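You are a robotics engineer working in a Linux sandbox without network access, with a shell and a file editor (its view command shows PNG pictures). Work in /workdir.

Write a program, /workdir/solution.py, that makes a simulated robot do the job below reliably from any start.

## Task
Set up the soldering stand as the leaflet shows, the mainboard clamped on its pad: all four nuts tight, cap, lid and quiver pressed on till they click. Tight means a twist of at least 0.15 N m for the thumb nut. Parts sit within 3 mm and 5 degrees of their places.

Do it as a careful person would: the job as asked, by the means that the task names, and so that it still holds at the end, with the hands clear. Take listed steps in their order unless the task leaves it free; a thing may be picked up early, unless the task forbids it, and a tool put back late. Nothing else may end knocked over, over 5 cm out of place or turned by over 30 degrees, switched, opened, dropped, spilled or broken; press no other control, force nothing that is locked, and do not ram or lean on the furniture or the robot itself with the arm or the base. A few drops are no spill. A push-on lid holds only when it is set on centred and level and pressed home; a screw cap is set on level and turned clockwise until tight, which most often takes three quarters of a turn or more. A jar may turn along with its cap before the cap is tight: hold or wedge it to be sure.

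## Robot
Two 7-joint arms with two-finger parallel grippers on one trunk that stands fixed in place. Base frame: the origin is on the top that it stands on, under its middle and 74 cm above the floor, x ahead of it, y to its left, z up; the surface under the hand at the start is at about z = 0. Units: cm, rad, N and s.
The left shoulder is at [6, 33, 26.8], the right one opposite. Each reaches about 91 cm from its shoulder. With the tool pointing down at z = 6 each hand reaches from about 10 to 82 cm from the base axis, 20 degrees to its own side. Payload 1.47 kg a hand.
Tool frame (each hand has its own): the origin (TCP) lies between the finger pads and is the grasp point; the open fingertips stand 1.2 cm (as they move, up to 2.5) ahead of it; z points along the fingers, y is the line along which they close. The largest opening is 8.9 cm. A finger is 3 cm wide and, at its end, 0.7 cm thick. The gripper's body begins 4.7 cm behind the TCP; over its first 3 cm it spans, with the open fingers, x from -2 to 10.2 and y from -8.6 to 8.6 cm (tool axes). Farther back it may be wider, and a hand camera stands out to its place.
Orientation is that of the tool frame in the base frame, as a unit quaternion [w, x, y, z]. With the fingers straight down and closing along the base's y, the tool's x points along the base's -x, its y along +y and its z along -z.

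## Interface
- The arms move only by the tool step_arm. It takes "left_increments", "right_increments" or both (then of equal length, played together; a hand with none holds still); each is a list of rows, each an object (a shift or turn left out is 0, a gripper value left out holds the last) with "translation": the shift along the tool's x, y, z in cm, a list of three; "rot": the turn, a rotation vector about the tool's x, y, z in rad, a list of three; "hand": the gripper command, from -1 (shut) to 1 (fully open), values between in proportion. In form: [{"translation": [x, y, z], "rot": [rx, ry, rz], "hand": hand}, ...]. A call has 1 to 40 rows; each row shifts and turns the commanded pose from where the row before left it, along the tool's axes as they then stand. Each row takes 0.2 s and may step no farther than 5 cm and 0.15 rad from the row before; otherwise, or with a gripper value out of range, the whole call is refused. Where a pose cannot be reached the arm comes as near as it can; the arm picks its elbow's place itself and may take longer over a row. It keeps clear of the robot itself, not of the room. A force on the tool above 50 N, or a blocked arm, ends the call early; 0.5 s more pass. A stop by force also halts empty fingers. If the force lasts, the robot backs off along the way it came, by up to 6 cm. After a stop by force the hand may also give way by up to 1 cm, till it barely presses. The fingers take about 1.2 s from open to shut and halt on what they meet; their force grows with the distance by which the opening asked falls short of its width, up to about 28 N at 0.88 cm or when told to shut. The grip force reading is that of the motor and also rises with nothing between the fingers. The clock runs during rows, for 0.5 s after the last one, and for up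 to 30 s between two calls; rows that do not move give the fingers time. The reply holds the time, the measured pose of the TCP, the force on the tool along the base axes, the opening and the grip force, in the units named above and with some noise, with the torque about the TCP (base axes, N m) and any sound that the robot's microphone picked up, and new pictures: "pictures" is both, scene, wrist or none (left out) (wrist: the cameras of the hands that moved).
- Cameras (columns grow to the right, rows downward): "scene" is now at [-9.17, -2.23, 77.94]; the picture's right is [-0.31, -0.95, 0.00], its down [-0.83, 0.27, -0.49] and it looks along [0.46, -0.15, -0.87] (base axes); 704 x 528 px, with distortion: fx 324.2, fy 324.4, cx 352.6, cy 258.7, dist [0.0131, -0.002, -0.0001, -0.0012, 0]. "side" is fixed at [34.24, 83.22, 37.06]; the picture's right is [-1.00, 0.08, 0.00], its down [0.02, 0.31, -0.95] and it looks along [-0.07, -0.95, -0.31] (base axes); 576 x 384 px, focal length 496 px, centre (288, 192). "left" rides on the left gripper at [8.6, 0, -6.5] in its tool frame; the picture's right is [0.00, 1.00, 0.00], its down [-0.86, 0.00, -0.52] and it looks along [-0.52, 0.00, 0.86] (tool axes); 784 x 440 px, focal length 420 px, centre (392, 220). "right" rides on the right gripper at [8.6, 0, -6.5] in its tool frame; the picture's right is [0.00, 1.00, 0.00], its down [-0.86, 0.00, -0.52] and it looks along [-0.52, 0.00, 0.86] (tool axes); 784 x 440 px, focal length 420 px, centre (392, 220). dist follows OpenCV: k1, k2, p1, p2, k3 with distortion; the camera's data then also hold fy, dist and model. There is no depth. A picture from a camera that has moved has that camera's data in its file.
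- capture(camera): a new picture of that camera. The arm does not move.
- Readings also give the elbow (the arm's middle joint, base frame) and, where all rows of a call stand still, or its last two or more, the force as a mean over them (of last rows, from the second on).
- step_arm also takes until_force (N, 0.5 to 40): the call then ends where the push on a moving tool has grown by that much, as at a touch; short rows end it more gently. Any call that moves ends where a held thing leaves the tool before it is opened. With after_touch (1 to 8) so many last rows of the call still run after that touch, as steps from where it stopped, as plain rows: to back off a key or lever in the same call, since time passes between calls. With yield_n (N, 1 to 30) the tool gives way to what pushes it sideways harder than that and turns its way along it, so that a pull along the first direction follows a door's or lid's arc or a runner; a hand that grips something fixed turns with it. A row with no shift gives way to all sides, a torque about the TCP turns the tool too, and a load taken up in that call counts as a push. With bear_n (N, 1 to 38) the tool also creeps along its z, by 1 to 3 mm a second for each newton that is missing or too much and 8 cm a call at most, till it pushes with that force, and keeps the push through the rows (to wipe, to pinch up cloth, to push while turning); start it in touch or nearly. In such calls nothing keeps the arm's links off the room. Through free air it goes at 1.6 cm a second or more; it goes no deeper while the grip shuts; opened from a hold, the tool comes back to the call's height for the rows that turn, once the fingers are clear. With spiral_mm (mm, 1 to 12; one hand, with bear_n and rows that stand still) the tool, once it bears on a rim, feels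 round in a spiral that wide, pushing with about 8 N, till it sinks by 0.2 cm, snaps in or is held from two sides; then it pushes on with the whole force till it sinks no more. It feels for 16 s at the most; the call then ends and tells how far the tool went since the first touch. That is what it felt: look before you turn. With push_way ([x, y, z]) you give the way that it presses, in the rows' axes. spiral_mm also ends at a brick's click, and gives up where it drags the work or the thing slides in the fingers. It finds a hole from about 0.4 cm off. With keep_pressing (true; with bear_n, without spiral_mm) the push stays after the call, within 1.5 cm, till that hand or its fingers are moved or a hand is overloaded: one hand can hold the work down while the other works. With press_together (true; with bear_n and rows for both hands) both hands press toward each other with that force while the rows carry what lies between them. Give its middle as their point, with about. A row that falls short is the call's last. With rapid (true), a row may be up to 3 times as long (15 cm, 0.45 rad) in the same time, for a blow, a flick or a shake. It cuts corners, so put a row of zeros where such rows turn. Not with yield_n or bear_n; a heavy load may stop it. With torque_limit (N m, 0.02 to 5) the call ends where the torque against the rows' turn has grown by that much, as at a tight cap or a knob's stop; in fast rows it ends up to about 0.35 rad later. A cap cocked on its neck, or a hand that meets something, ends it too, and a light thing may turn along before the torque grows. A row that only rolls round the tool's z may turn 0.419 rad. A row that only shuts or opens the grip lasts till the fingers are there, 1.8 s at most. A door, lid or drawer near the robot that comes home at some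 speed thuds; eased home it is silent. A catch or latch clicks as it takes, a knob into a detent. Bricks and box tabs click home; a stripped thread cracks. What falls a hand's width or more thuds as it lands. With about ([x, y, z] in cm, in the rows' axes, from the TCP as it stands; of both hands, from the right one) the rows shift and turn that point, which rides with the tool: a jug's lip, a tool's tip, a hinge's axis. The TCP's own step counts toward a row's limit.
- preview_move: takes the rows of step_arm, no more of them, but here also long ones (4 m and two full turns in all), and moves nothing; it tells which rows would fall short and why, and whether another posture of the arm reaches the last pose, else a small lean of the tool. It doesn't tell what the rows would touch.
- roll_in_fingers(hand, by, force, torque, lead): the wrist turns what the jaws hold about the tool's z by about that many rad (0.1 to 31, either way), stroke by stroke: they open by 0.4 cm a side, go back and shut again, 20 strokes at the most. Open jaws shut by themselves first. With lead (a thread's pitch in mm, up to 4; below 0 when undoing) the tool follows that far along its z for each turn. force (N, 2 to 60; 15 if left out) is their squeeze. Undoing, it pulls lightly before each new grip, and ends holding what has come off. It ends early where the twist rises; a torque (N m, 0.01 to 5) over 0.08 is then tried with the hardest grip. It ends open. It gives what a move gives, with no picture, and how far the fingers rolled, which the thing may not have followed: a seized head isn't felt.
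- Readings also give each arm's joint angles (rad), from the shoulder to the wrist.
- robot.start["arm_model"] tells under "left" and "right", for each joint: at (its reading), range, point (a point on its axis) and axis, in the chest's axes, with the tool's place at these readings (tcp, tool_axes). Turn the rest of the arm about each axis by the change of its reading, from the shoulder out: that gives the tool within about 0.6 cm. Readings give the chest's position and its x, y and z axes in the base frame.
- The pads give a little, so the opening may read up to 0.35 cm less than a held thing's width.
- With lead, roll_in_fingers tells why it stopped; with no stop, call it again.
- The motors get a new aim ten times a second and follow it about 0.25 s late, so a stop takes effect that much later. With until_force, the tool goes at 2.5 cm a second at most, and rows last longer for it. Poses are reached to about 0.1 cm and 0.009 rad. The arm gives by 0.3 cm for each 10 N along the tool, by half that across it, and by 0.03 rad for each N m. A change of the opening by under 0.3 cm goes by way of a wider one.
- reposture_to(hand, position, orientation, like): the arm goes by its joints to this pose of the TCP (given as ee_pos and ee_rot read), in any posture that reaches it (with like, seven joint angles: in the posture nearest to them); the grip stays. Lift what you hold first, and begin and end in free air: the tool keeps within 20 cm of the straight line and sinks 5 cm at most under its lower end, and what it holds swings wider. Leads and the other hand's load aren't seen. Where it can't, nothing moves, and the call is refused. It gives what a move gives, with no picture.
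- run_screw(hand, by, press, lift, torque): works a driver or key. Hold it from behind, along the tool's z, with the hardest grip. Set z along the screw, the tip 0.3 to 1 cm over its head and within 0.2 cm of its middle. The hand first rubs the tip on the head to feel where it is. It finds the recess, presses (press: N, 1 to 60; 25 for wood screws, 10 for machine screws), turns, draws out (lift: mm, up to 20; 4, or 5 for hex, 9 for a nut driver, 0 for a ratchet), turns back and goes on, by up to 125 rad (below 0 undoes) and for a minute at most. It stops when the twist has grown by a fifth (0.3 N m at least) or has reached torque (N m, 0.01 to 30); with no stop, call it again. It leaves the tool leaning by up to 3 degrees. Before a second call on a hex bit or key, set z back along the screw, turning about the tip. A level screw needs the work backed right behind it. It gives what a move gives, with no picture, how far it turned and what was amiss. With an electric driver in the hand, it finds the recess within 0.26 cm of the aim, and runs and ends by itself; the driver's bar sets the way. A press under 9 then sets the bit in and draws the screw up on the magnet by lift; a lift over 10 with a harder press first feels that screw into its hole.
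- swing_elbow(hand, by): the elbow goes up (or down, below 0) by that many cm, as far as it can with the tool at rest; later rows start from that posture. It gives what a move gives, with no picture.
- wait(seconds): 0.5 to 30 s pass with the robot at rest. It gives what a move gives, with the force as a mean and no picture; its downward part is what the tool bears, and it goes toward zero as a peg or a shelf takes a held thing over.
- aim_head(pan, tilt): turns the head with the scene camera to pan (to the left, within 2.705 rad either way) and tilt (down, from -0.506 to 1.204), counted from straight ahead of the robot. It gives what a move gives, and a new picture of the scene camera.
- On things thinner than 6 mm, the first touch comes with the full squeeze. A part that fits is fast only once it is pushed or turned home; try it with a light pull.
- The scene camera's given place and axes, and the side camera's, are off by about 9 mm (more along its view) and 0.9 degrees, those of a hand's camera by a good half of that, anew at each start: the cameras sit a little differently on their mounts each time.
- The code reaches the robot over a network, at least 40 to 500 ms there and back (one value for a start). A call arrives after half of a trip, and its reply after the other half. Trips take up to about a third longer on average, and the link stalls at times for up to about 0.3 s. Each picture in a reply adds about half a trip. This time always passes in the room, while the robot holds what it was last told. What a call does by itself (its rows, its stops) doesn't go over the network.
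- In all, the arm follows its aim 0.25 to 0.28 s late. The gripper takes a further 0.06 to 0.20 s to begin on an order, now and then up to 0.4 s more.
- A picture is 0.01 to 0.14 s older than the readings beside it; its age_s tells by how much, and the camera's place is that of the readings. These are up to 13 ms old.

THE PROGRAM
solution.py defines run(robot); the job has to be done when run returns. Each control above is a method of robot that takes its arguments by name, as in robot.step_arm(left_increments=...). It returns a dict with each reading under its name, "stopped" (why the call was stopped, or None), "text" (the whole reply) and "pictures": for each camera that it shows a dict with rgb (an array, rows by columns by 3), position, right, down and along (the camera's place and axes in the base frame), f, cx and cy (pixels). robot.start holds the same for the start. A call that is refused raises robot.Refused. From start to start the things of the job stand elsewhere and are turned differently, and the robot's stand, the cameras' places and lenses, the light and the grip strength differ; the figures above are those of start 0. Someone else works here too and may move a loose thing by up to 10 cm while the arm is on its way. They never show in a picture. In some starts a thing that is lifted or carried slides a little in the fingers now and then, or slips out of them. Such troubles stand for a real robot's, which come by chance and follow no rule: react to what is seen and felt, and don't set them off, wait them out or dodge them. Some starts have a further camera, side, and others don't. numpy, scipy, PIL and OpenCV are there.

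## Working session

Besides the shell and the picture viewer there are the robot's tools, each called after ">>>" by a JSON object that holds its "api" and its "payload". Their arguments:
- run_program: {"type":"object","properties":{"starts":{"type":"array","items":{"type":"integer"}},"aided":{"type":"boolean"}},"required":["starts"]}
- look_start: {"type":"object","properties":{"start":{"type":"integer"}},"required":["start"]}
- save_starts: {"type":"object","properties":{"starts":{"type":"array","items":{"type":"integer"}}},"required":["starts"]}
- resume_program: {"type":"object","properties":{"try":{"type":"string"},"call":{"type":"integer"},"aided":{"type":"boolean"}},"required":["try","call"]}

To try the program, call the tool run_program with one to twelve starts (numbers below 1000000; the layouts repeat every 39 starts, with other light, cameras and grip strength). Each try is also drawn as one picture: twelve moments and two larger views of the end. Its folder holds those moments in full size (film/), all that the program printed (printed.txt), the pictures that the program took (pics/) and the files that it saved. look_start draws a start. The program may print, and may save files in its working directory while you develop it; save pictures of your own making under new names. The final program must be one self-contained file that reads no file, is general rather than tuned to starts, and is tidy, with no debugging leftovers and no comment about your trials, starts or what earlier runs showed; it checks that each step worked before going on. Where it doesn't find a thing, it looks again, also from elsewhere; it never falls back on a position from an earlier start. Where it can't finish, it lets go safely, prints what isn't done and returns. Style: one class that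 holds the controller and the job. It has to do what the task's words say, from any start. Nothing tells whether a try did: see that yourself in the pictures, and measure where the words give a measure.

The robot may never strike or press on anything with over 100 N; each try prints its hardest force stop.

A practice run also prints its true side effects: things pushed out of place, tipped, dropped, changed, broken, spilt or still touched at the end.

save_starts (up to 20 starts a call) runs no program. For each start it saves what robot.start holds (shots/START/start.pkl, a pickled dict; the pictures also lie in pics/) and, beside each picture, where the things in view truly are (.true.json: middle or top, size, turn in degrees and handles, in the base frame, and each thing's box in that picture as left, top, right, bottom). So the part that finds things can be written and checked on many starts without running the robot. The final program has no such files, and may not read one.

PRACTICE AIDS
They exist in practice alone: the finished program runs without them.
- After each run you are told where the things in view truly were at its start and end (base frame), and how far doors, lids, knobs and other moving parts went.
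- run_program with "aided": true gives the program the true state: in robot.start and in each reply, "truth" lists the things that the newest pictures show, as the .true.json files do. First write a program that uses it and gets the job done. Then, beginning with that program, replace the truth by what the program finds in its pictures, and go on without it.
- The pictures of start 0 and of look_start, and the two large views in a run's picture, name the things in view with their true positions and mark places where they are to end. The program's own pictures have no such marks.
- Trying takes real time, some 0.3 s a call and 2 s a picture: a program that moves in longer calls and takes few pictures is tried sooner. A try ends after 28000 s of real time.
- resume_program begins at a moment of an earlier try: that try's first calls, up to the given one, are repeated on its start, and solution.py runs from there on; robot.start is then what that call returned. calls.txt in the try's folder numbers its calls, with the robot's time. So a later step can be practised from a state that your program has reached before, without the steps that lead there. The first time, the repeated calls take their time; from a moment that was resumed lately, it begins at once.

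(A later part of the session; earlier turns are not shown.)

```bash
cd /workdir; wc -l src/*
```

```text
   127 src/00_head.py
   308 src/10_parts.py
   472 src/20_motion.py
   366 src/30_vision.py
   239 src/40_survey.py
   161 src/50_plan.py
   390 src/60_handle.py
    55 src/90_dev.py
  2118 total
```

```bash
cd /workdir; cp -r src /tmp/src_ctx10; cat src/60_handle.py
```

```text
    # ------------------------------------------------------- taking and putting

    def follow(self, thing, view):
        """Refit a resting thing's place and turn on one picture; tells whether it shows there."""
        kind = thing.kind
        weights = np.array([0, 0, 1e3 if kind is BASE else 1e5, 1e7, 1e7, 0])
        nudges = (0.45 if kind is BASE else 0.3) * np.array([(1, 0, 0, 0), (-1, 0, 0, 0), (0, 1, 0, 0), (0, -1, 0, 0)])
        pose, met = self.refit(kind, view, self.others(thing), (thing.pose, np.eye(4), weights), nudges)
        self.note("follow", kind.name, (pose - thing.pose)[:3, 3].round(2), round(yaw_of(pose @ inverse(thing.pose)), 3), round(met, 2))
        still = np.abs(pose - thing.pose)[:3, 3].max() < 0.12 and abs(yaw_of(pose @ inverse(thing.pose))) < 0.01
        if met < (0.42 if kind is not BASE else 0.3 if still else 0.45):
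            return False
        self.relocate(thing, pose)
        return True

    def follow_hold(self, thing, plan, view, fresh=False):
        """Refit how a part sits between the fingers.

        Freshly gripped it is still at the height where it lay; later on it may have slid, mostly along the fingers.
        """
        kind, expected = thing.kind, view.tool @ inverse(plan.hold)

        def search(weights, nudges, enough):
            return self.refit(kind, view, NOTHING, (expected, view.tool, np.array(weights)), nudges, enough)

        if fresh:
            nudges = [(0, y, 0, turn) for y in (0, 0.2, -0.2) for turn in (0, 0.06, -0.06) if kind.fold]
            pose, met = search([1e2, 2e3, 1e5, 1e5, 2e4, 1e3], nudges + [(0.3, 0, 0, 0), (-0.3, 0, 0, 0)], 0.68)
            plan.met = met
        else:
            pose, met = search([1e4, 2e3, 1e2, 1e5, 1e4, 1e3], [(0, 0, z, 0) for z in (0.3, 0.6, 0.9)], plan.met - 0.08)
            if met < plan.met - 0.12:
                wide = search([30, 2e3, 30, 1e5, 3e2, 1e3], list(product((0, 0.4, -0.4), [0], (0, 0.4, 0.8), [0])), plan.met)
                pose, met = wide if wide[1] > met + 0.1 else (pose, met)
        self.note("hold", kind.name, carry(inverse(view.tool) @ pose, kind.middle).round(2), 'change', (carry(inverse(view.tool) @ pose, kind.middle) - carry(inverse(plan.hold), kind.middle)).round(2), turn_of(inverse(view.tool) @ pose @ inverse(expected) @ view.tool).round(3), round(met, 2))
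        if met > 0.35:
            plan.hold = inverse(pose) @ view.tool
        thing.pose = view.tool @ inverse(plan.hold)
        self.load[plan.arm] = carry(inverse(plan.hold), kind.hull[::3])
        return met > 0.35

    def lower(self, arm, pose, force=3.0, stride=0.12):
        """Go gently to a pose, or till something is touched; gives what is left of the way."""
        self.move(arm, pose, stride, until_force=force)
        return pose[:3, 3] - self.pose(arm)[:3, 3]

    def push(self, arm, shift, force, stride=0.12):
        """Go gently by a shift from where the tool is, or till the hand meets a force."""
        self.aim = {}
        self.lower(arm, shifted(self.pose(arm), shift), force, stride)

    def unload(self, arm):
        self.load[arm], self.held = np.zeros((0, 3)), None

    def let_go(self, arm, width, way=UP):
        self.grip(arm, width)
        self.unload(arm)
        self.move(arm, shifted(self.pose(arm), way * HOVER), 1.0, pictures="wrist")

    def hover_over(self, thing, plan):
        """Bring the hand over a part, ready to take it as planned; tells whether it got there."""
        pick = plan.start @ plan.hold
        plan.way = unit(UP - pick[:3, 1] * pick[2, 1])
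        self.grip(plan.arm, plan.opening)
        return self.travel(plan.arm, shifted(pick, plan.way * HOVER), pick, pictures="wrist")

    def seize(self, thing, plan):
        """Grip a part from above it; tells whether it is between the fingers."""
        arm, thing.pose, pick = plan.arm, plan.start, plan.start @ plan.hold
        if not self.follow(thing, self.look(arm)):
            return False
        if not self.close_on(thing, plan):
            self.shunned.append((arm, pick))
            self.let_go(arm, plan.opening, plan.way)
            return False
        view = self.look(arm)
        hand = inverse(view.tool) @ thing.pose
        gripped = UP * carry(plan.hold, UP * fingertip(plan.width))[2]
        plan.hold = inverse(shifted(hand, (0, -carry(hand, gripped)[1], 0)))
        self.follow_hold(thing, plan, view, fresh=True)
        self.held, self.grasp, plan.pick = thing, plan, self.pose(arm)
        return True

    def lift(self, plan):
        """Lift a gripped part, or let it be if it resists; tells whether it came."""
        arm = plan.arm
        self.lower(arm, shifted(plan.pick, plan.way * HOVER), 9.0, 0.45)
        if self.now["stopped"] and self.held and (self.pose(arm) - plan.pick)[2, 3] < HOVER - 1:
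            self.lower(arm, plan.pick)
            self.let_go(arm, plan.opening, plan.way)
        return bool(self.held)

    def close_on(self, thing, plan):
        """Lower the open fingers round a part and shut them; tells whether it is between them."""
        arm, way, pick = plan.arm, plan.way, thing.pose @ plan.hold
        self.lower(arm, shifted(pick, way * 1.4), 4.0, 0.5)
        if self.now["stopped"]:
            return False
        short = -self.lower(arm, pick) @ way
        if short > 0.06 and not self.now["stopped"]:
            self.push(arm, -way * short, 3.0)
        if (self.pose(arm) - pick)[:3, 3] @ way > 0.35:
            return False
        self.grip(arm, 0.0, pictures="wrist")
        # Fingers that bear on something as they shut have ridden up on the part.
        give = 0.15 if self.now[arm + "_wrist_force"][2] > 3.0 else 0.5
        return plan.width - give < self.width(arm) < plan.width + 0.4

    def set_down(self, thing, plan, put):
        """Carry a held part to a pose of the tool at which it stands on the bench, and leave it there."""
        arm = plan.arm
        if self.travel(arm, shifted(put, UP * 1.5), put) and self.held:
            self.lower(arm, shifted(put, UP * -0.4), 2.0)
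            self.leave(thing, plan)

    def leave(self, thing, plan):
        if self.held:
            thing.pose = self.pose(plan.arm) @ inverse(plan.hold)
        self.let_go(plan.arm, plan.width + 0.8)

    def free_hand(self, thing, plan):
        """Put down a part that is still held: where it came from, on the bare mat, or else right below."""
        if not self.held:
            return
        arm, lowest = plan.arm, carry(plan.pick @ inverse(plan.hold), thing.kind.hull)[:, 2].min()
        lowered = shifted(plan.pick, -np.r_[plan.pick[:2, 3], lowest])
        for put in [plan.pick] + [shifted(turn @ lowered, spot) for spot in self.free_spots(thing, [arm]) for turn in spins(4)]:
            if self.held:
                self.set_down(thing, plan, put)
        if self.held:
            self.push(arm, -UP * self.pose(arm)[2, 3], 3.0, 0.4)
            self.leave(thing, plan)

    # ------------------------------------------------------ seating and fastening

    def line_up(self, thing, plan):
        """Bring a held part over its seat and sight both; tells whether it is ready to go in."""
        arm, seat = plan.arm, plan.seat
        for _ in range(3):
            put = plan.end @ plan.hold
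            there = self.travel(arm, shifted(put, self.lead_in(seat)), put, pictures="wrist")
            view = there and self.look(arm)
            if not self.held:
                return False
            if there:
                end = inverse(self.base.pose) @ plan.end
                if not self.follow_hold(thing, plan, view):
                    return False
                if not self.follow(self.base, view) and not self.base_checked:
                    self.base.seen = False
                    return False
                plan.end = self.base.pose @ end
                if np.isfinite(self.put_costs(thing, seat, (plan.end @ plan.hold)[None], plan.width, -0.15)[0]):
                    return True
            plan.end = self.best_end(thing, seat, arm, plan.width, plan.hold, -0.15)[1]
            if plan.end is None:
                return False
        return False

    def insert(self, plan):
        """Feel a part that is lined up into its seat, as far as it goes freely; tells whether it went in."""
        arm, seat, put, way = plan.arm, plan.seat, plan.end @ plan.hold, plan.end[:3, 2]
        slack = seat.drop + {None: 0.13, "click": 0.35, "screw": seat.entry + 0.2}[seat.fix]

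        def short():
            self.note("   short", (self.pose(arm) - put)[:3, 3].round(2), self.now[arm + "_wrist_force"], str(self.now["stopped"])[26:70], self.now.get("heard") or "")
            return (self.pose(arm) - put)[:3, 3] @ way

        self.lower(arm, shifted(put, way * (seat.entry + 0.5)), 4.0, 0.3)
        if not self.now["stopped"]:
            self.lower(arm, shifted(put, way * seat.stop), stride=0.12 if seat.entry < 3 else 0.2)
        left = short()
        for feel in (False, True, False):
            if not self.held or left > seat.entry + 0.4:
                return False
            if feel and (left > slack or seat.fix == "screw"):
                self.play(arm, [{}] * 3, bear_n=8.0, spiral_mm=3.5, push_way=(-way @ self.pose(arm)[:3, :3]).tolist())
                left = short()
            elif left > slack:
                self.push(arm, -way * (left + 0.5), 7.0)
                left = short()
        return bool(self.held) and (seat.entry - 0.45 if seat.fix == "screw" else -0.6) < left <= slack

    def clicked(self):
        return bool(self.sounds) and any(word in self.sounds[-1] for word in ("snap", "click"))

    def press_home(self, plan):
        """Press a held part that is in its seat till it clicks."""
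        for force in (12.0, 17.0, 22.0):
            if not self.clicked():
                self.push(plan.arm, -plan.end[:3, 2] * (0.5 + force / 25), force, 0.08)
                self.note("   pressed", force, (self.pose(plan.arm) - plan.end @ plan.hold)[:3, 3].round(2), self.now[plan.arm + "_wrist_force"], str(self.now["stopped"])[26:70], self.sounds)
        return self.clicked()

    def roll(self, thing, plan, by, **options):
        """Turn a nut in the fingers; gives how far, and why that stopped.

        Rolling swings the elbow round, for which there is no room near the shoulder:
        there the arm makes one short stroke and goes back to the posture it began in.
        """
        arm, way = plan.arm, float(np.sign(by))
        start = self.tool_at(arm, plan.posture)
        near = self.span(arm, start) < ROLL_SPAN
        self.order("roll_in_fingers", hand=arm, by=way * SHORT_STROKE if near else by, lead=way * NUT_PITCH, **options)
        stroke, stopped = abs(self.now.get("fingers rolled", 0.0)), self.now["stopped"] or ""
        thing.rolled += way * stroke
        self.note("   rolled", stroke, (self.pose(arm) - plan.end @ plan.hold)[:3, 3].round(2), stopped[:20], self.now.get("heard") or "", self.joints(arm).round(2), self.now.get("strokes"))
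        if near and self.held:
            sunk = (thing.rolled - plan.rolled) * NUT_PITCH / (20 * np.pi)
            joints = self.solve(arm, shifted(start, -UP * sunk), plan.posture)
            self.swing(arm, plan.posture if joints is None else joints)
            self.note("     back", (self.pose(arm) - plan.end @ plan.hold)[:3, 3].round(2), self.now["stopped"], self.now[arm + "_wrist_force"])
        return stroke, stopped

    def screw_down(self, thing, plan):
        """Run a held nut down its stud and tighten it; one that jams early is run off again."""
        plan.posture, plan.rolled, stops = self.joints(plan.arm), thing.rolled, 0
        while stops < 2 and thing.rolled - plan.rolled < 2 * NUT_RUN:
            stroke, stopped = self.roll(thing, plan, 31.0, force=15.0, torque=NUT_TORQUE)
            tight = "twist" in stopped
            if not tight and (stopped or stroke < 0.5):
                return False
            stops = stops + 1 if tight and (stops == 0 or stroke < 0.6) else int(tight)
        jammed = stops > 0 and thing.rolled < 0.6 * NUT_RUN
        while jammed and thing.rolled > 0 and self.roll(thing, plan, -12.0, force=25.0)[0] > 0.5:
            thing.rolled = max(0.0, thing.rolled)
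        return stops > 0 and not jammed

    def sits(self, thing, seat, view):
        """Whether a part shows at its seat: in one picture or, failing that, in two more."""
        expected = thing.pose
        for _ in range(2):
            off = inverse(expected) @ thing.pose if self.follow(thing, view) else None
            if off is not None and np.linalg.norm(off[:3, 3]) < 0.2 + thing.kind.play and np.linalg.norm(turn_of(off)) < 0.06:
                return True
            thing.pose = expected
            end = inverse(self.base.pose) @ expected
            if not self.follow(self.base, view):
                break
            thing.pose = expected = self.base.pose @ end
        return self.examine(thing, self.views_on(self.middle(thing), thing))

    def examine(self, thing, views):
        """Whether some views show a part within the job's tolerance of where it is believed to be."""
        kind, end = thing.kind, inverse(self.base.pose) @ thing.pose
        level = self.base.pose, np.eye(4), np.array([0, 0, 0, 1e6, 1e6, 0])
        pose, met = self.fit(BASE, self.base.pose, views, self.others(self.base), (0.5, 0.3, 0.15, 0.1), level)
        self.base.seen = met > 0.5
        if self.base.seen:
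            self.relocate(self.base, pose)
        expected = self.base.pose @ end
        loose = expected, np.eye(4), np.array([10, 10, 10, 2e3, 2e3, 10])
        reaches = (0.4 + kind.play, 0.25 + kind.play / 2, 0.15, 0.1, 0.07)
        thing.pose, met = self.fit(kind, expected, views, self.others(thing), reaches, loose)
        off = np.linalg.norm(carry(thing.pose, kind.middle) - carry(expected, kind.middle))
        turned = np.linalg.norm(turn_of(inverse(expected) @ thing.pose))
        self.note("examine", kind.name, (carry(thing.pose, kind.middle) - carry(expected, kind.middle)).round(2), round(np.degrees(turned), 1), round(met, 2))
        return met > 0.42 and off < 0.3 + kind.play and turned < 0.1 + kind.play / 10

    def bring_in(self, thing, plan):
        """Carry a held part to its seat and put it in; tells whether it went in."""
        for _ in range(3):
            if not self.line_up(thing, plan):
                return False
            if self.insert(plan):
                return True
            if not self.held:
                return False
            self.lower(plan.arm, shifted(plan.end @ plan.hold, self.lead_in(plan.seat)), 9.0, 0.4)
            self.shunned.append((plan.arm, plan.end @ plan.hold))
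            other = self.best_end(thing, plan.seat, plan.arm, plan.width, plan.hold, -0.15)[1]
            plan.end = plan.end if other is None else other
        return False

    def finish(self, thing, plan):
        """Fasten a held part that is in its seat, and let go; tells whether it sits."""
        arm, seat = plan.arm, plan.seat
        thing.fast = self.press_home(plan) if seat.fix == "click" else self.screw_down(thing, plan) if seat.fix else False
        if thing.kind is IRON:
            self.skyline = 19.5
        self.let_go(arm, plan.width + 0.8, -self.pose(arm)[:3, 2] if thing.kind is IRON else UP)
        thing.pose = plan.end
        return self.sits(thing, seat, self.look(arm)) and (thing.fast or not seat.fix)

    def off_seat(self, thing, seat):
        """How far a part's middle is beside and above its seat, and by what angle it is turned from it."""
        offs = inverse(self.seat_pose(seat)) @ thing.pose @ thing.kind.same
        turns = [np.linalg.norm(turn_of(off)) if thing.kind.fold else tilt_of(off) for off in offs]
        shift = carry(offs[np.argmin(turns)], thing.kind.middle) - thing.kind.middle
        return np.linalg.norm(shift[:2]), shift[2], min(turns)

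    # ------------------------------------------------------------------ the job

    def prepare(self):
        """Get to know the room, the cameras and where everything lies; tells whether the base was found."""
        for arm in ARMS:
            self.park(arm)
        self.measure_room()
        for aside in SWEEPS:
            views = self.sweep(aside)
            self.map_mat(views)
            self.things = self.find(BASE, views, NOTHING, 1)
            if self.things:
                self.base = self.things[0]
                self.base.seen = True
                for arm in ARMS:
                    if arm not in self.calibrated:
                        self.calibrate(arm)
            if len(self.calibrated) == 2 or (self.things and self.calibrated and aside == SWEEPS[-1]):
                self.take_stock(views)
                return True
        return False

    def fill(self, seat):
        """Bring a part into a seat, by way of the bare mat if it lies awkwardly; tells whether that worked."""
        self.base_checked = False
        # Past the iron the hand's camera sees little of the base, so the base is looked at beforehand.
        self.base.seen &= seat.kind is not IRON
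        for _ in range(8):
            if not self.base.seen:
                self.base_checked = self.find_base()
            thing = self.seek(seat) if self.base.seen else None
            if thing is None:
                return False
            if self.attempt(thing, seat):
                turn = yaw_of(inverse(self.seat_pose(seat)) @ thing.pose)
                thing.pose, thing.seat = self.seat_pose(seat) @ frame(turn=UP * turn), seat
                return True
        return False

    def set_out(self, thing, seat, entered):
        """Bring a hand over a part by the best plan that the arm turns out to manage; gives the plan, or None."""
        for _ in range(4):
            plan = self.plan_direct(thing, seat)
            if not entered and (plan is None or (plan.cost > 4.5 and not thing.shifted and seat.kind is not IRON)):
                plan, thing.shifted = self.plan_detour(thing, seat) or plan, True
            self.note("plan", seat.kind.name, *(() if plan is None else (plan.arm, 'direct' if plan.seat else 'detour', round(plan.cost, 2), inverse(plan.hold)[:3, 3].round(2), 'lean', round(np.degrees(np.pi - tilt_of(plan.hold))), 'slants', [round(np.degrees(np.pi - tilt_of(p @ plan.hold))) for p in (plan.start, plan.end)], 'to', plan.end[:3, 3].round(1), round(np.degrees(tilt_of(plan.end))), 'entered' * bool(entered))))
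            if plan is None:
                self.check_neighbours(thing)
            if plan is None or self.hover_over(thing, plan):
                return plan
        return None

    def attempt(self, thing, seat):
        """Take the next step with a part that has just been found; tells whether it now sits in its seat."""
        beside, above, turned = self.off_seat(thing, seat)
        play = thing.kind.play
        if np.hypot(beside, above) < 0.27 + play and turned < 0.08 + play / 10 and (thing.fast or not seat.fix):
            return True
        entered = seat.fix and beside < 0.3 and above < seat.entry + 0.1 and turned < 0.12
        thing.misses += 1
        plan = self.set_out(thing, seat, entered)
        if plan is None or not self.seize(thing, plan):
            return False
        self.sounds = []
        if entered:
            plan.end = self.seat_pose(seat) @ frame(turn=UP * yaw_of(inverse(self.seat_pose(seat)) @ thing.pose))
            return self.finish(thing, plan)
        if self.lift(plan):
            if plan.seat is None:
                thing.misses -= 1
                self.set_down(thing, plan, plan.end @ plan.hold)
            elif self.bring_in(thing, plan):
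                return self.finish(thing, plan)
        self.free_hand(thing, plan)
        return False

    def inspect(self):
        """Look over the stand; a part that does not show in its seat counts as loose again."""
        views = self.views_on(self.middle(self.base), self.base, 27.0)
        for thing in [thing for thing in self.things if thing.seat and thing.kind not in (PAD, SPACER)]:
            pose = inverse(self.base.pose) @ thing.pose
            if not self.examine(thing, views):
                thing.pose = self.base.pose @ pose
                if not self.examine(thing, self.views_on(self.middle(thing), thing)):
                    thing.seat = None

    def empty_seats(self):
        return [seat for seat in SEATS if not any(thing.seat is seat for thing in self.things)]

    def work(self):
        """Do the whole job, in the leaflet's order, and tell what is left undone."""
        if self.prepare() and all(self.fill(seat) for seat in SEATS):
            self.inspect()
            all(self.fill(seat) for seat in self.empty_seats())
        for arm in ARMS:
            self.park(arm)
        undone = [seat.kind.name for seat in self.empty_seats()]
        print("Not done: " + ", ".join(undone) if undone else "The stand is set up.")
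```

```bash
cd /workdir; cat src/50_plan.py; cat src/90_dev.py; cat ex4.py
```

```text
    # --------------------------------------------------------- planning grasps

    @staticmethod
    def holds(kind, any_way):
        """Ways to hold a part, best first: their cost, the grip's width and the tool's pose in the part's frame."""
        found = []
        for rank, grip in enumerate(kind.grips):
            leans, offsets, reaches = grip.leans, grip.offsets, grip.reaches
            if any_way:
                leans, offsets = {*range(-180, 180, 10), *leans}, {0.0, 0.7, -0.7, 1.1, -1.1, *offsets}
                reaches = sorted({*reaches, 0.4, 0.7}, reverse=True)
            fingers = hand_points(grip.width + 0.4) + UP * (fingertip(grip.width) - fingertip(grip.width + 0.4))
            for lean, offset, reach in product(leans, offsets, reaches):
                hold = (hand_down(UP * grip.height, grip.spin, np.radians(lean))
                        @ frame((-offset, 0, reach - fingertip(grip.width))))
                cost = 0.4 * abs(offset) + (1.5 if any_way else 4.5) * (reaches[0] - reach) + 0.15 * rank
                cost += 2.0 * (grip.width > OPEN - 1.0)
                if distance_to(kind.solids, carry(hold, fingers)).min() > 0:
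                    found.append((cost + (0 if any_way else 0.15 * leans.index(lean)), grip.width, hold))
        return sorted(found, key=lambda entry: entry[0])

    def pose_costs(self, poses, widths, solids, need=0.07):
        """What speaks against each tool pose: its slant and a lack of room for the hand; inf if there is none."""
        costs = np.full(len(poses), np.inf)
        slant = np.arccos(np.clip(-poses[:, 2, 2], -1, 1))
        fair = np.flatnonzero((slant < 1.33) & (np.abs(poses[:, 2, 1]) < 0.55) & (poses[:, 2, 0] > -0.6))
        for width, above in [*product(widths, [0.0]), *product([max(widths)], (2.0, HOVER))]:
            if len(fair):
                fair = fair[self.hand_gap(frame(above * UP) @ poses[fair], width, solids) > need]
        if len(fair):
            room = self.hand_gap(frame(0.3 * UP) @ poses[fair], max(widths), solids)
            costs[fair] = 1.5 * slant[fair] + 2 * np.abs(poses[fair, 2, 1]) + 4 * np.maximum(0, 0.4 - room)
        return costs

    def handiest(self, arm, poses, costs, lift, known):
        """The cheapest of some tool poses that the arm can take, coming from lift off it: its cost and index."""
        outward = poses[:, :2, 3] - self.chains[arm].points[0, :2]
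        costs = (costs + 3 * self.setbacks(arm, poses) + 0.15 * (1 - (poses[:, :2, 0] * unit(outward)).sum(1))
                 + 0.04 * np.maximum(0, self.span(arm, poses) - 52))
        balls = HAND_BALLS[:, :3] @ poses[:, :3, :3].transpose(0, 2, 1) + poses[:, None, :3, 3]
        gaps = np.minimum(self.column_gap(balls, SELF_MARGINS[arm]), self.room_gap(balls)) - HAND_BALLS[:, 3]
        costs += np.where(gaps.min(1) < 0.3, np.inf, 0.6 * np.maximum(0, 2.6 - gaps.min(1)))
        best = np.inf, None
        for k in np.argsort(costs):
            if costs[k] >= best[0]:
                break
            key = (arm, *np.round(poses[k, :3, 3] / 2.5), *np.round(poses[k, :3, :3].ravel() * 12))
            if key not in known:
                hover = shifted(poses[k], lift)
                known[key] = self.posture(arm, [self.overhead(arm, hover), hover, poses[k]])[1]
            if known[key] > 0.3:
                best = min(best, (costs[k] + 0.4 * max(0.0, 1.5 - known[key]), k))
        return best

    def put_costs(self, thing, seat, puts, width, need=0.07):
        """As pose_costs, for letting go of a thing in a seat or, with none, on the mat."""
        lifted = frame(UP * (seat.drop if seat else 0.2)) @ puts
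        return self.pose_costs(lifted, (width, min(OPEN, width + 0.8)), self.obstacles(thing, puts[0, :3, 3]), need)

    def lead_in(self, seat):
        """From where a part ends to where it is sighted before it goes there."""
        return UP * HOVER if seat is None else self.seat_pose(seat)[:3, 2] * (seat.entry + 1.5)

    def plan(self, thing, seat, goals, arms, any_way=False):
        """The best way to take a thing with one hand and put it down, or None.

        goals gives the poses it may end in, and their costs, for an arm and a way to hold it.
        """
        kind, best, known = thing.kind, None, {}
        starts = thing.pose @ kind.same
        here = self.obstacles(thing, self.middle(thing))
        for cost, width, hold in self.holds(kind, any_way):
            if best and cost >= best.cost - 0.3:
                break
            picks = starts @ hold
            openings = [(self.pose_costs(picks, (width, opening), here) + 0.5 * (width + 1.4 - opening), opening)
                        for opening in np.minimum(OPEN, (width + 1.4, width + 0.7))]
            pick_costs = np.min([costs for costs, _ in openings], axis=0)
            for rank, arm in enumerate(arms):
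                least, limit = cost + 0.1 * rank, best.cost if best else np.inf
                if least + pick_costs.min() >= limit:
                    continue
                pick_cost, i = self.handiest(arm, picks, pick_costs, UP * HOVER, known)
                if least + pick_cost >= limit:
                    continue
                for ends, extra in goals(arm, hold):
                    costs = extra + self.put_costs(thing, seat, ends @ hold, width)
                    costs += ROLL_COST * (kind is NUT) * (self.span(arm, ends) < ROLL_SPAN)
                    put_cost, j = self.handiest(arm, ends @ hold, costs, self.lead_in(seat), known)
                    if least + pick_cost + put_cost < limit:
                        best = SimpleNamespace(cost=least + pick_cost + put_cost, arm=arm, seat=seat, width=width,
                                               opening=min(openings, key=lambda entry: entry[0][i])[1],
                                               start=starts[i], hold=hold, end=ends[j])
                        break
        return best

    def seat_pose(self, seat):
        return self.base.pose @ seat.pose

    def seat_poses(self, seat):
        return self.seat_pose(seat) @ spins(seat.kind.fold or 24)

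    def hands_for(self, thing):
        return [arm for arm in self.arms_for(self.middle(thing)) if arm in self.calibrated]

    def plan_direct(self, thing, seat):
        return self.plan(thing, seat, lambda arm, hold: [(self.seat_poses(seat), 0.0)], self.hands_for(thing))

    def best_end(self, thing, seat, arm, width, hold, need=0.07):
        """The cost of bringing a part, held in some way, into its seat, and how it is then turned."""
        ends = self.seat_poses(seat)
        costs = self.put_costs(thing, seat, ends @ hold, width, need)
        cost, best = self.handiest(arm, ends @ hold, costs, self.lead_in(seat), {})
        return cost, None if best is None else ends[best]

    def servers(self, thing, seat):
        """The arms that can well put a part into its seat."""
        costs = {arm: min(cost + self.best_end(thing, seat, arm, width, hold)[0]
                          for cost, width, hold in self.holds(thing.kind, False)[:12]) for arm in self.calibrated}
        return [arm for arm in costs if costs[arm] <= min(costs.values()) + 1.2]

    def free_spots(self, thing, arms):
        """Bare places on the mat that some arms reach with ease, best first."""
        room = np.minimum(ndimage.distance_transform_edt(self.mat) * 0.5,
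                          distance_to(self.obstacles(None if thing.shifted else thing), FLOOR))[::2, ::2].ravel()
        spots = FLOOR[::2, ::2].reshape(-1, 3)
        spans = np.array([np.linalg.norm(spots[:, :2] - self.chains[arm].points[0, :2], axis=1) for arm in arms])
        costs = np.maximum(0, np.abs(spans - 44) - 8).sum(0) + 5 * np.maximum(0, spans - 62).sum(0)
        costs += 4 * np.maximum(0, thing.kind.size + 5.5 - room) + 0.05 * np.linalg.norm(spots - self.middle(thing), axis=1)
        apart = np.minimum(self.room_gap(spots), self.column_gap(spots))
        costs += 2 * np.maximum(0, 16 - apart) + np.maximum(0, 26 - apart)
        costs[(room < thing.kind.size + 1.2) | (spots[:, 0] < 12)] = np.inf
        kept = []
        for k in np.argsort(costs)[:1500]:
            if np.isfinite(costs[k]) and all(np.linalg.norm(spots[k] - spot) > 7 for spot in kept):
                kept.append(spots[k] + self.level * UP)
        return kept[:3]

    def plan_detour(self, thing, seat):
        """A way to stand a thing on the bare mat or, failing that, to lay it there on its side or as it lies."""
        kind, servers = thing.kind, self.servers(thing, seat)
        spots = {arm: self.free_spots(thing, [arm] if arm in servers else ARMS) for arm in self.calibrated}

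        def tipped(tilts):
            return lambda hold: [(frame(turn=np.radians(tilt) * hold[:3, 1]), cost) for tilt, cost in tilts]

        def goals(attitudes, arm, hold):
            rests, costs = zip(*attitudes(hold))
            rests = [shifted(rest, -np.r_[carry(rest, kind.middle)[:2], carry(rest, kind.hull)[:, 2].min()]) for rest in rests]
            return [(np.concatenate([frame(spot) @ spins(12) @ rest for rest in rests]), np.repeat(costs, 12))
                    for spot in spots[arm]]

        upright = tipped([(tilt, abs(tilt) / 12) for tilt in (0, 10, -10, 20, -20) + (30, -30) * (kind is SPACER)])
        sideways = tipped([(90, 0.0), (-90, 0.0)])
        choices = [sideways] if kind is IRON or tilt_of(thing.pose) > 2.3 else [upright]
        for attitudes in choices + [lambda hold: [(thing.pose @ same, 0.0) for same in kind.same[::4]]]:
            plan = self.plan(thing, None, lambda arm, hold: goals(attitudes, arm, hold), self.hands_for(thing), True)
            if plan:
                return plan
        return None

    def note(self, *a):
        print(round(self.now['t'], 1), f'#{_N[0]}', *a, flush=True)


import json as _json, sys as _sys, pickle as _pickle, base64 as _b64, zlib as _zlib
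_LOG = []
_N = [0]
_TEXTS = []
_look = SolderingStand.look
def _dev_look(self, arm):
    view = _look(self, arm)
    _LOG.append(dict(arm=arm, width=self.width(arm), position=list(map(float, self.now['pictures'][arm]['position'])), t=self.now['t'], call=_N[0],
                     tag=getattr(self, 'tag', ''), caller=_sys._getframe(1).f_code.co_name))
    _json.dump(_LOG, open('looks.json', 'w'))
    return view
SolderingStand.look = _dev_look
_order = SolderingStand.order
def _stack():
    import traceback
    return [f.name for f in traceback.extract_stack()][::-1]
def _dev_order(self, control, **k):
    r = _order(self, control, **k)
    refused = str(r['stopped']).startswith('refused')
    _N[0] += not refused
    arm = k.get('hand') or ('left' if 'left_increments' in k else 'right')
    rows = k.get(arm + '_increments', [])
    who = '<'.join(n for n in _stack() if n not in ('play', 'move', '_dev_order', '_stack', '<genexpr>', '<listcomp>', '_dev_look'))[:28]
    opts = {a: b for a, b in k.items() if a not in ('left_increments', 'right_increments', 'position', 'orientation', 'like', 'hand', 'push_way', 'pictures')}
    extra = [l for l in r['text'].split('\n') if not l.startswith(('t:', 'left_', 'right_', 'chest', 'head pan', 'stopped in', 'left joints', 'right joints'))]
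    if refused: extra = []
    if control == 'reposture_to':
        q = self.joints(arm)
        if refused or np.abs(q - k['like']).max() > .1:
            extra.append(f"q{q.round(2).tolist()} LIKE{np.round(k['like'], 2).tolist()} pos{np.round(k['position'], 1).tolist()} other{self.joints(self.other(arm)).round(2).tolist()}")
            self.note('POSTURE', r['stopped'], *extra)
    elif r['stopped'] and 'as much as was asked' not in r['stopped'] and 'sank' not in r['stopped'] and 'twist' not in r['stopped'] or 'reach' in r['text'] or r.get('heard') not in (None, 'snap'):
        self.note('ODD', control, who, r['stopped'], *extra)
    with open('log.txt', 'a') as f:
        f.write(f"#{_N[0]} t{r['t']:.1f} {control} {arm[0]} n{len(rows)} {who} {opts} -> {np.round(self.pose(arm)[:3, 3], 2).tolist()} F{r[arm + '_wrist_force']} w{r[arm + '_width']} g{r[arm + '_gripper_force']} q{self.joints(arm).round(2).tolist()} | {str(r['stopped']).split('; the commanded')[0].replace('stopped in ', '').replace('the force on the tool changed by as much as was asked', 'TOUCH')} | {' / '.join(extra)[:600]}\n")
    if r['t'] > getattr(self, 'cap', 1e9): raise TimeoutError
    return r
SolderingStand.order = _dev_order
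_KEEP = ('mat', 'mount', 'tint', 'trays', 'racks', 'offset', 'calibrated', 'skyline', 'shunned', 'level', 'fallen', 'standoffs')
def _dump(s, name):
    _pickle.dump(dict({k: getattr(s, k) for k in _KEEP}, room=s.room.__dict__, call=_N[0],
                      things=[dict(t.__dict__, kind=t.kind.name, seat=None if t.seat is None else [x is t.seat for x in SEATS].index(True)) for t in s.things]), open(name, 'wb'))
def _restore(s, st):
    for k in _KEEP: setattr(s, k, st.get(k, getattr(s, k)))
    s.room = SimpleNamespace(**st['room']); _N[0] = st['call']
    s.things = [SimpleNamespace(**dict({'misses': 0, 'shifted': False, 'seen': t['seat'] is not None or t['kind'] == 'base', 'fast': False, 'rolled': 0.}, **t) | dict(kind={k.name: k for k in KINDS}[t['kind']], seat=None if t['seat'] is None else SEATS[t['seat']])) for t in st['things']]
    s.base = s.things[0]
np.set_printoptions(suppress=True, linewidth=200)
def _which(robot, starts):
    return min(starts, key=lambda n: np.abs(np.subtract(starts[n], robot.start['left_ee_pos'] + robot.start['right_ee_pos'])).sum())
def run(robot):
    s=SolderingStand(robot);k=0;G=globals();failed=[]
    try:
        s.cap=s.now['t']+400
        if 'STATE' in G: _restore(s,_pickle.loads(_zlib.decompress(_b64.b64decode(STATE))))
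        elif not s.prepare(): s.note('NO BASE');return
        end=s.now['t']+G.get('TCAP',2700)
        for k,seat in enumerate(SEATS):
            if any(t.seat is seat for t in s.things) or k<G.get('FIRST',0) or k in G.get('SKIP',()): continue
            if k>G.get('LAST',99): break
            if 8<=k<12 and any(2<=j<8 for j in failed): continue
            _dump(s,f'state{k}.pkl'); s.tag=f'{k} {seat.kind.name}'; s.note('=====',s.tag)
            s.cap=min(end,s.now['t']+(800 if seat.fix=='screw' else 400))
            if not s.fill(seat): s.note('FAILED',s.tag); failed.append(k)
            if len(failed)>1: break
        _dump(s,f'state{k+1}.pkl');s.cap=s.now['t']+400
        if not G.get('NOINSPECT'): s.tag='inspect';s.note('===== inspect');s.inspect()
        for a in ARMS: s.park(a)
        s.note('RESULT undone',[x.kind.name for x in s.empty_seats()],'failed',failed)
    except TimeoutError: s.note('RESULT TIME CAP at',getattr(s,'tag',''),'failed',failed)
    finally: print(' '*3000)
```

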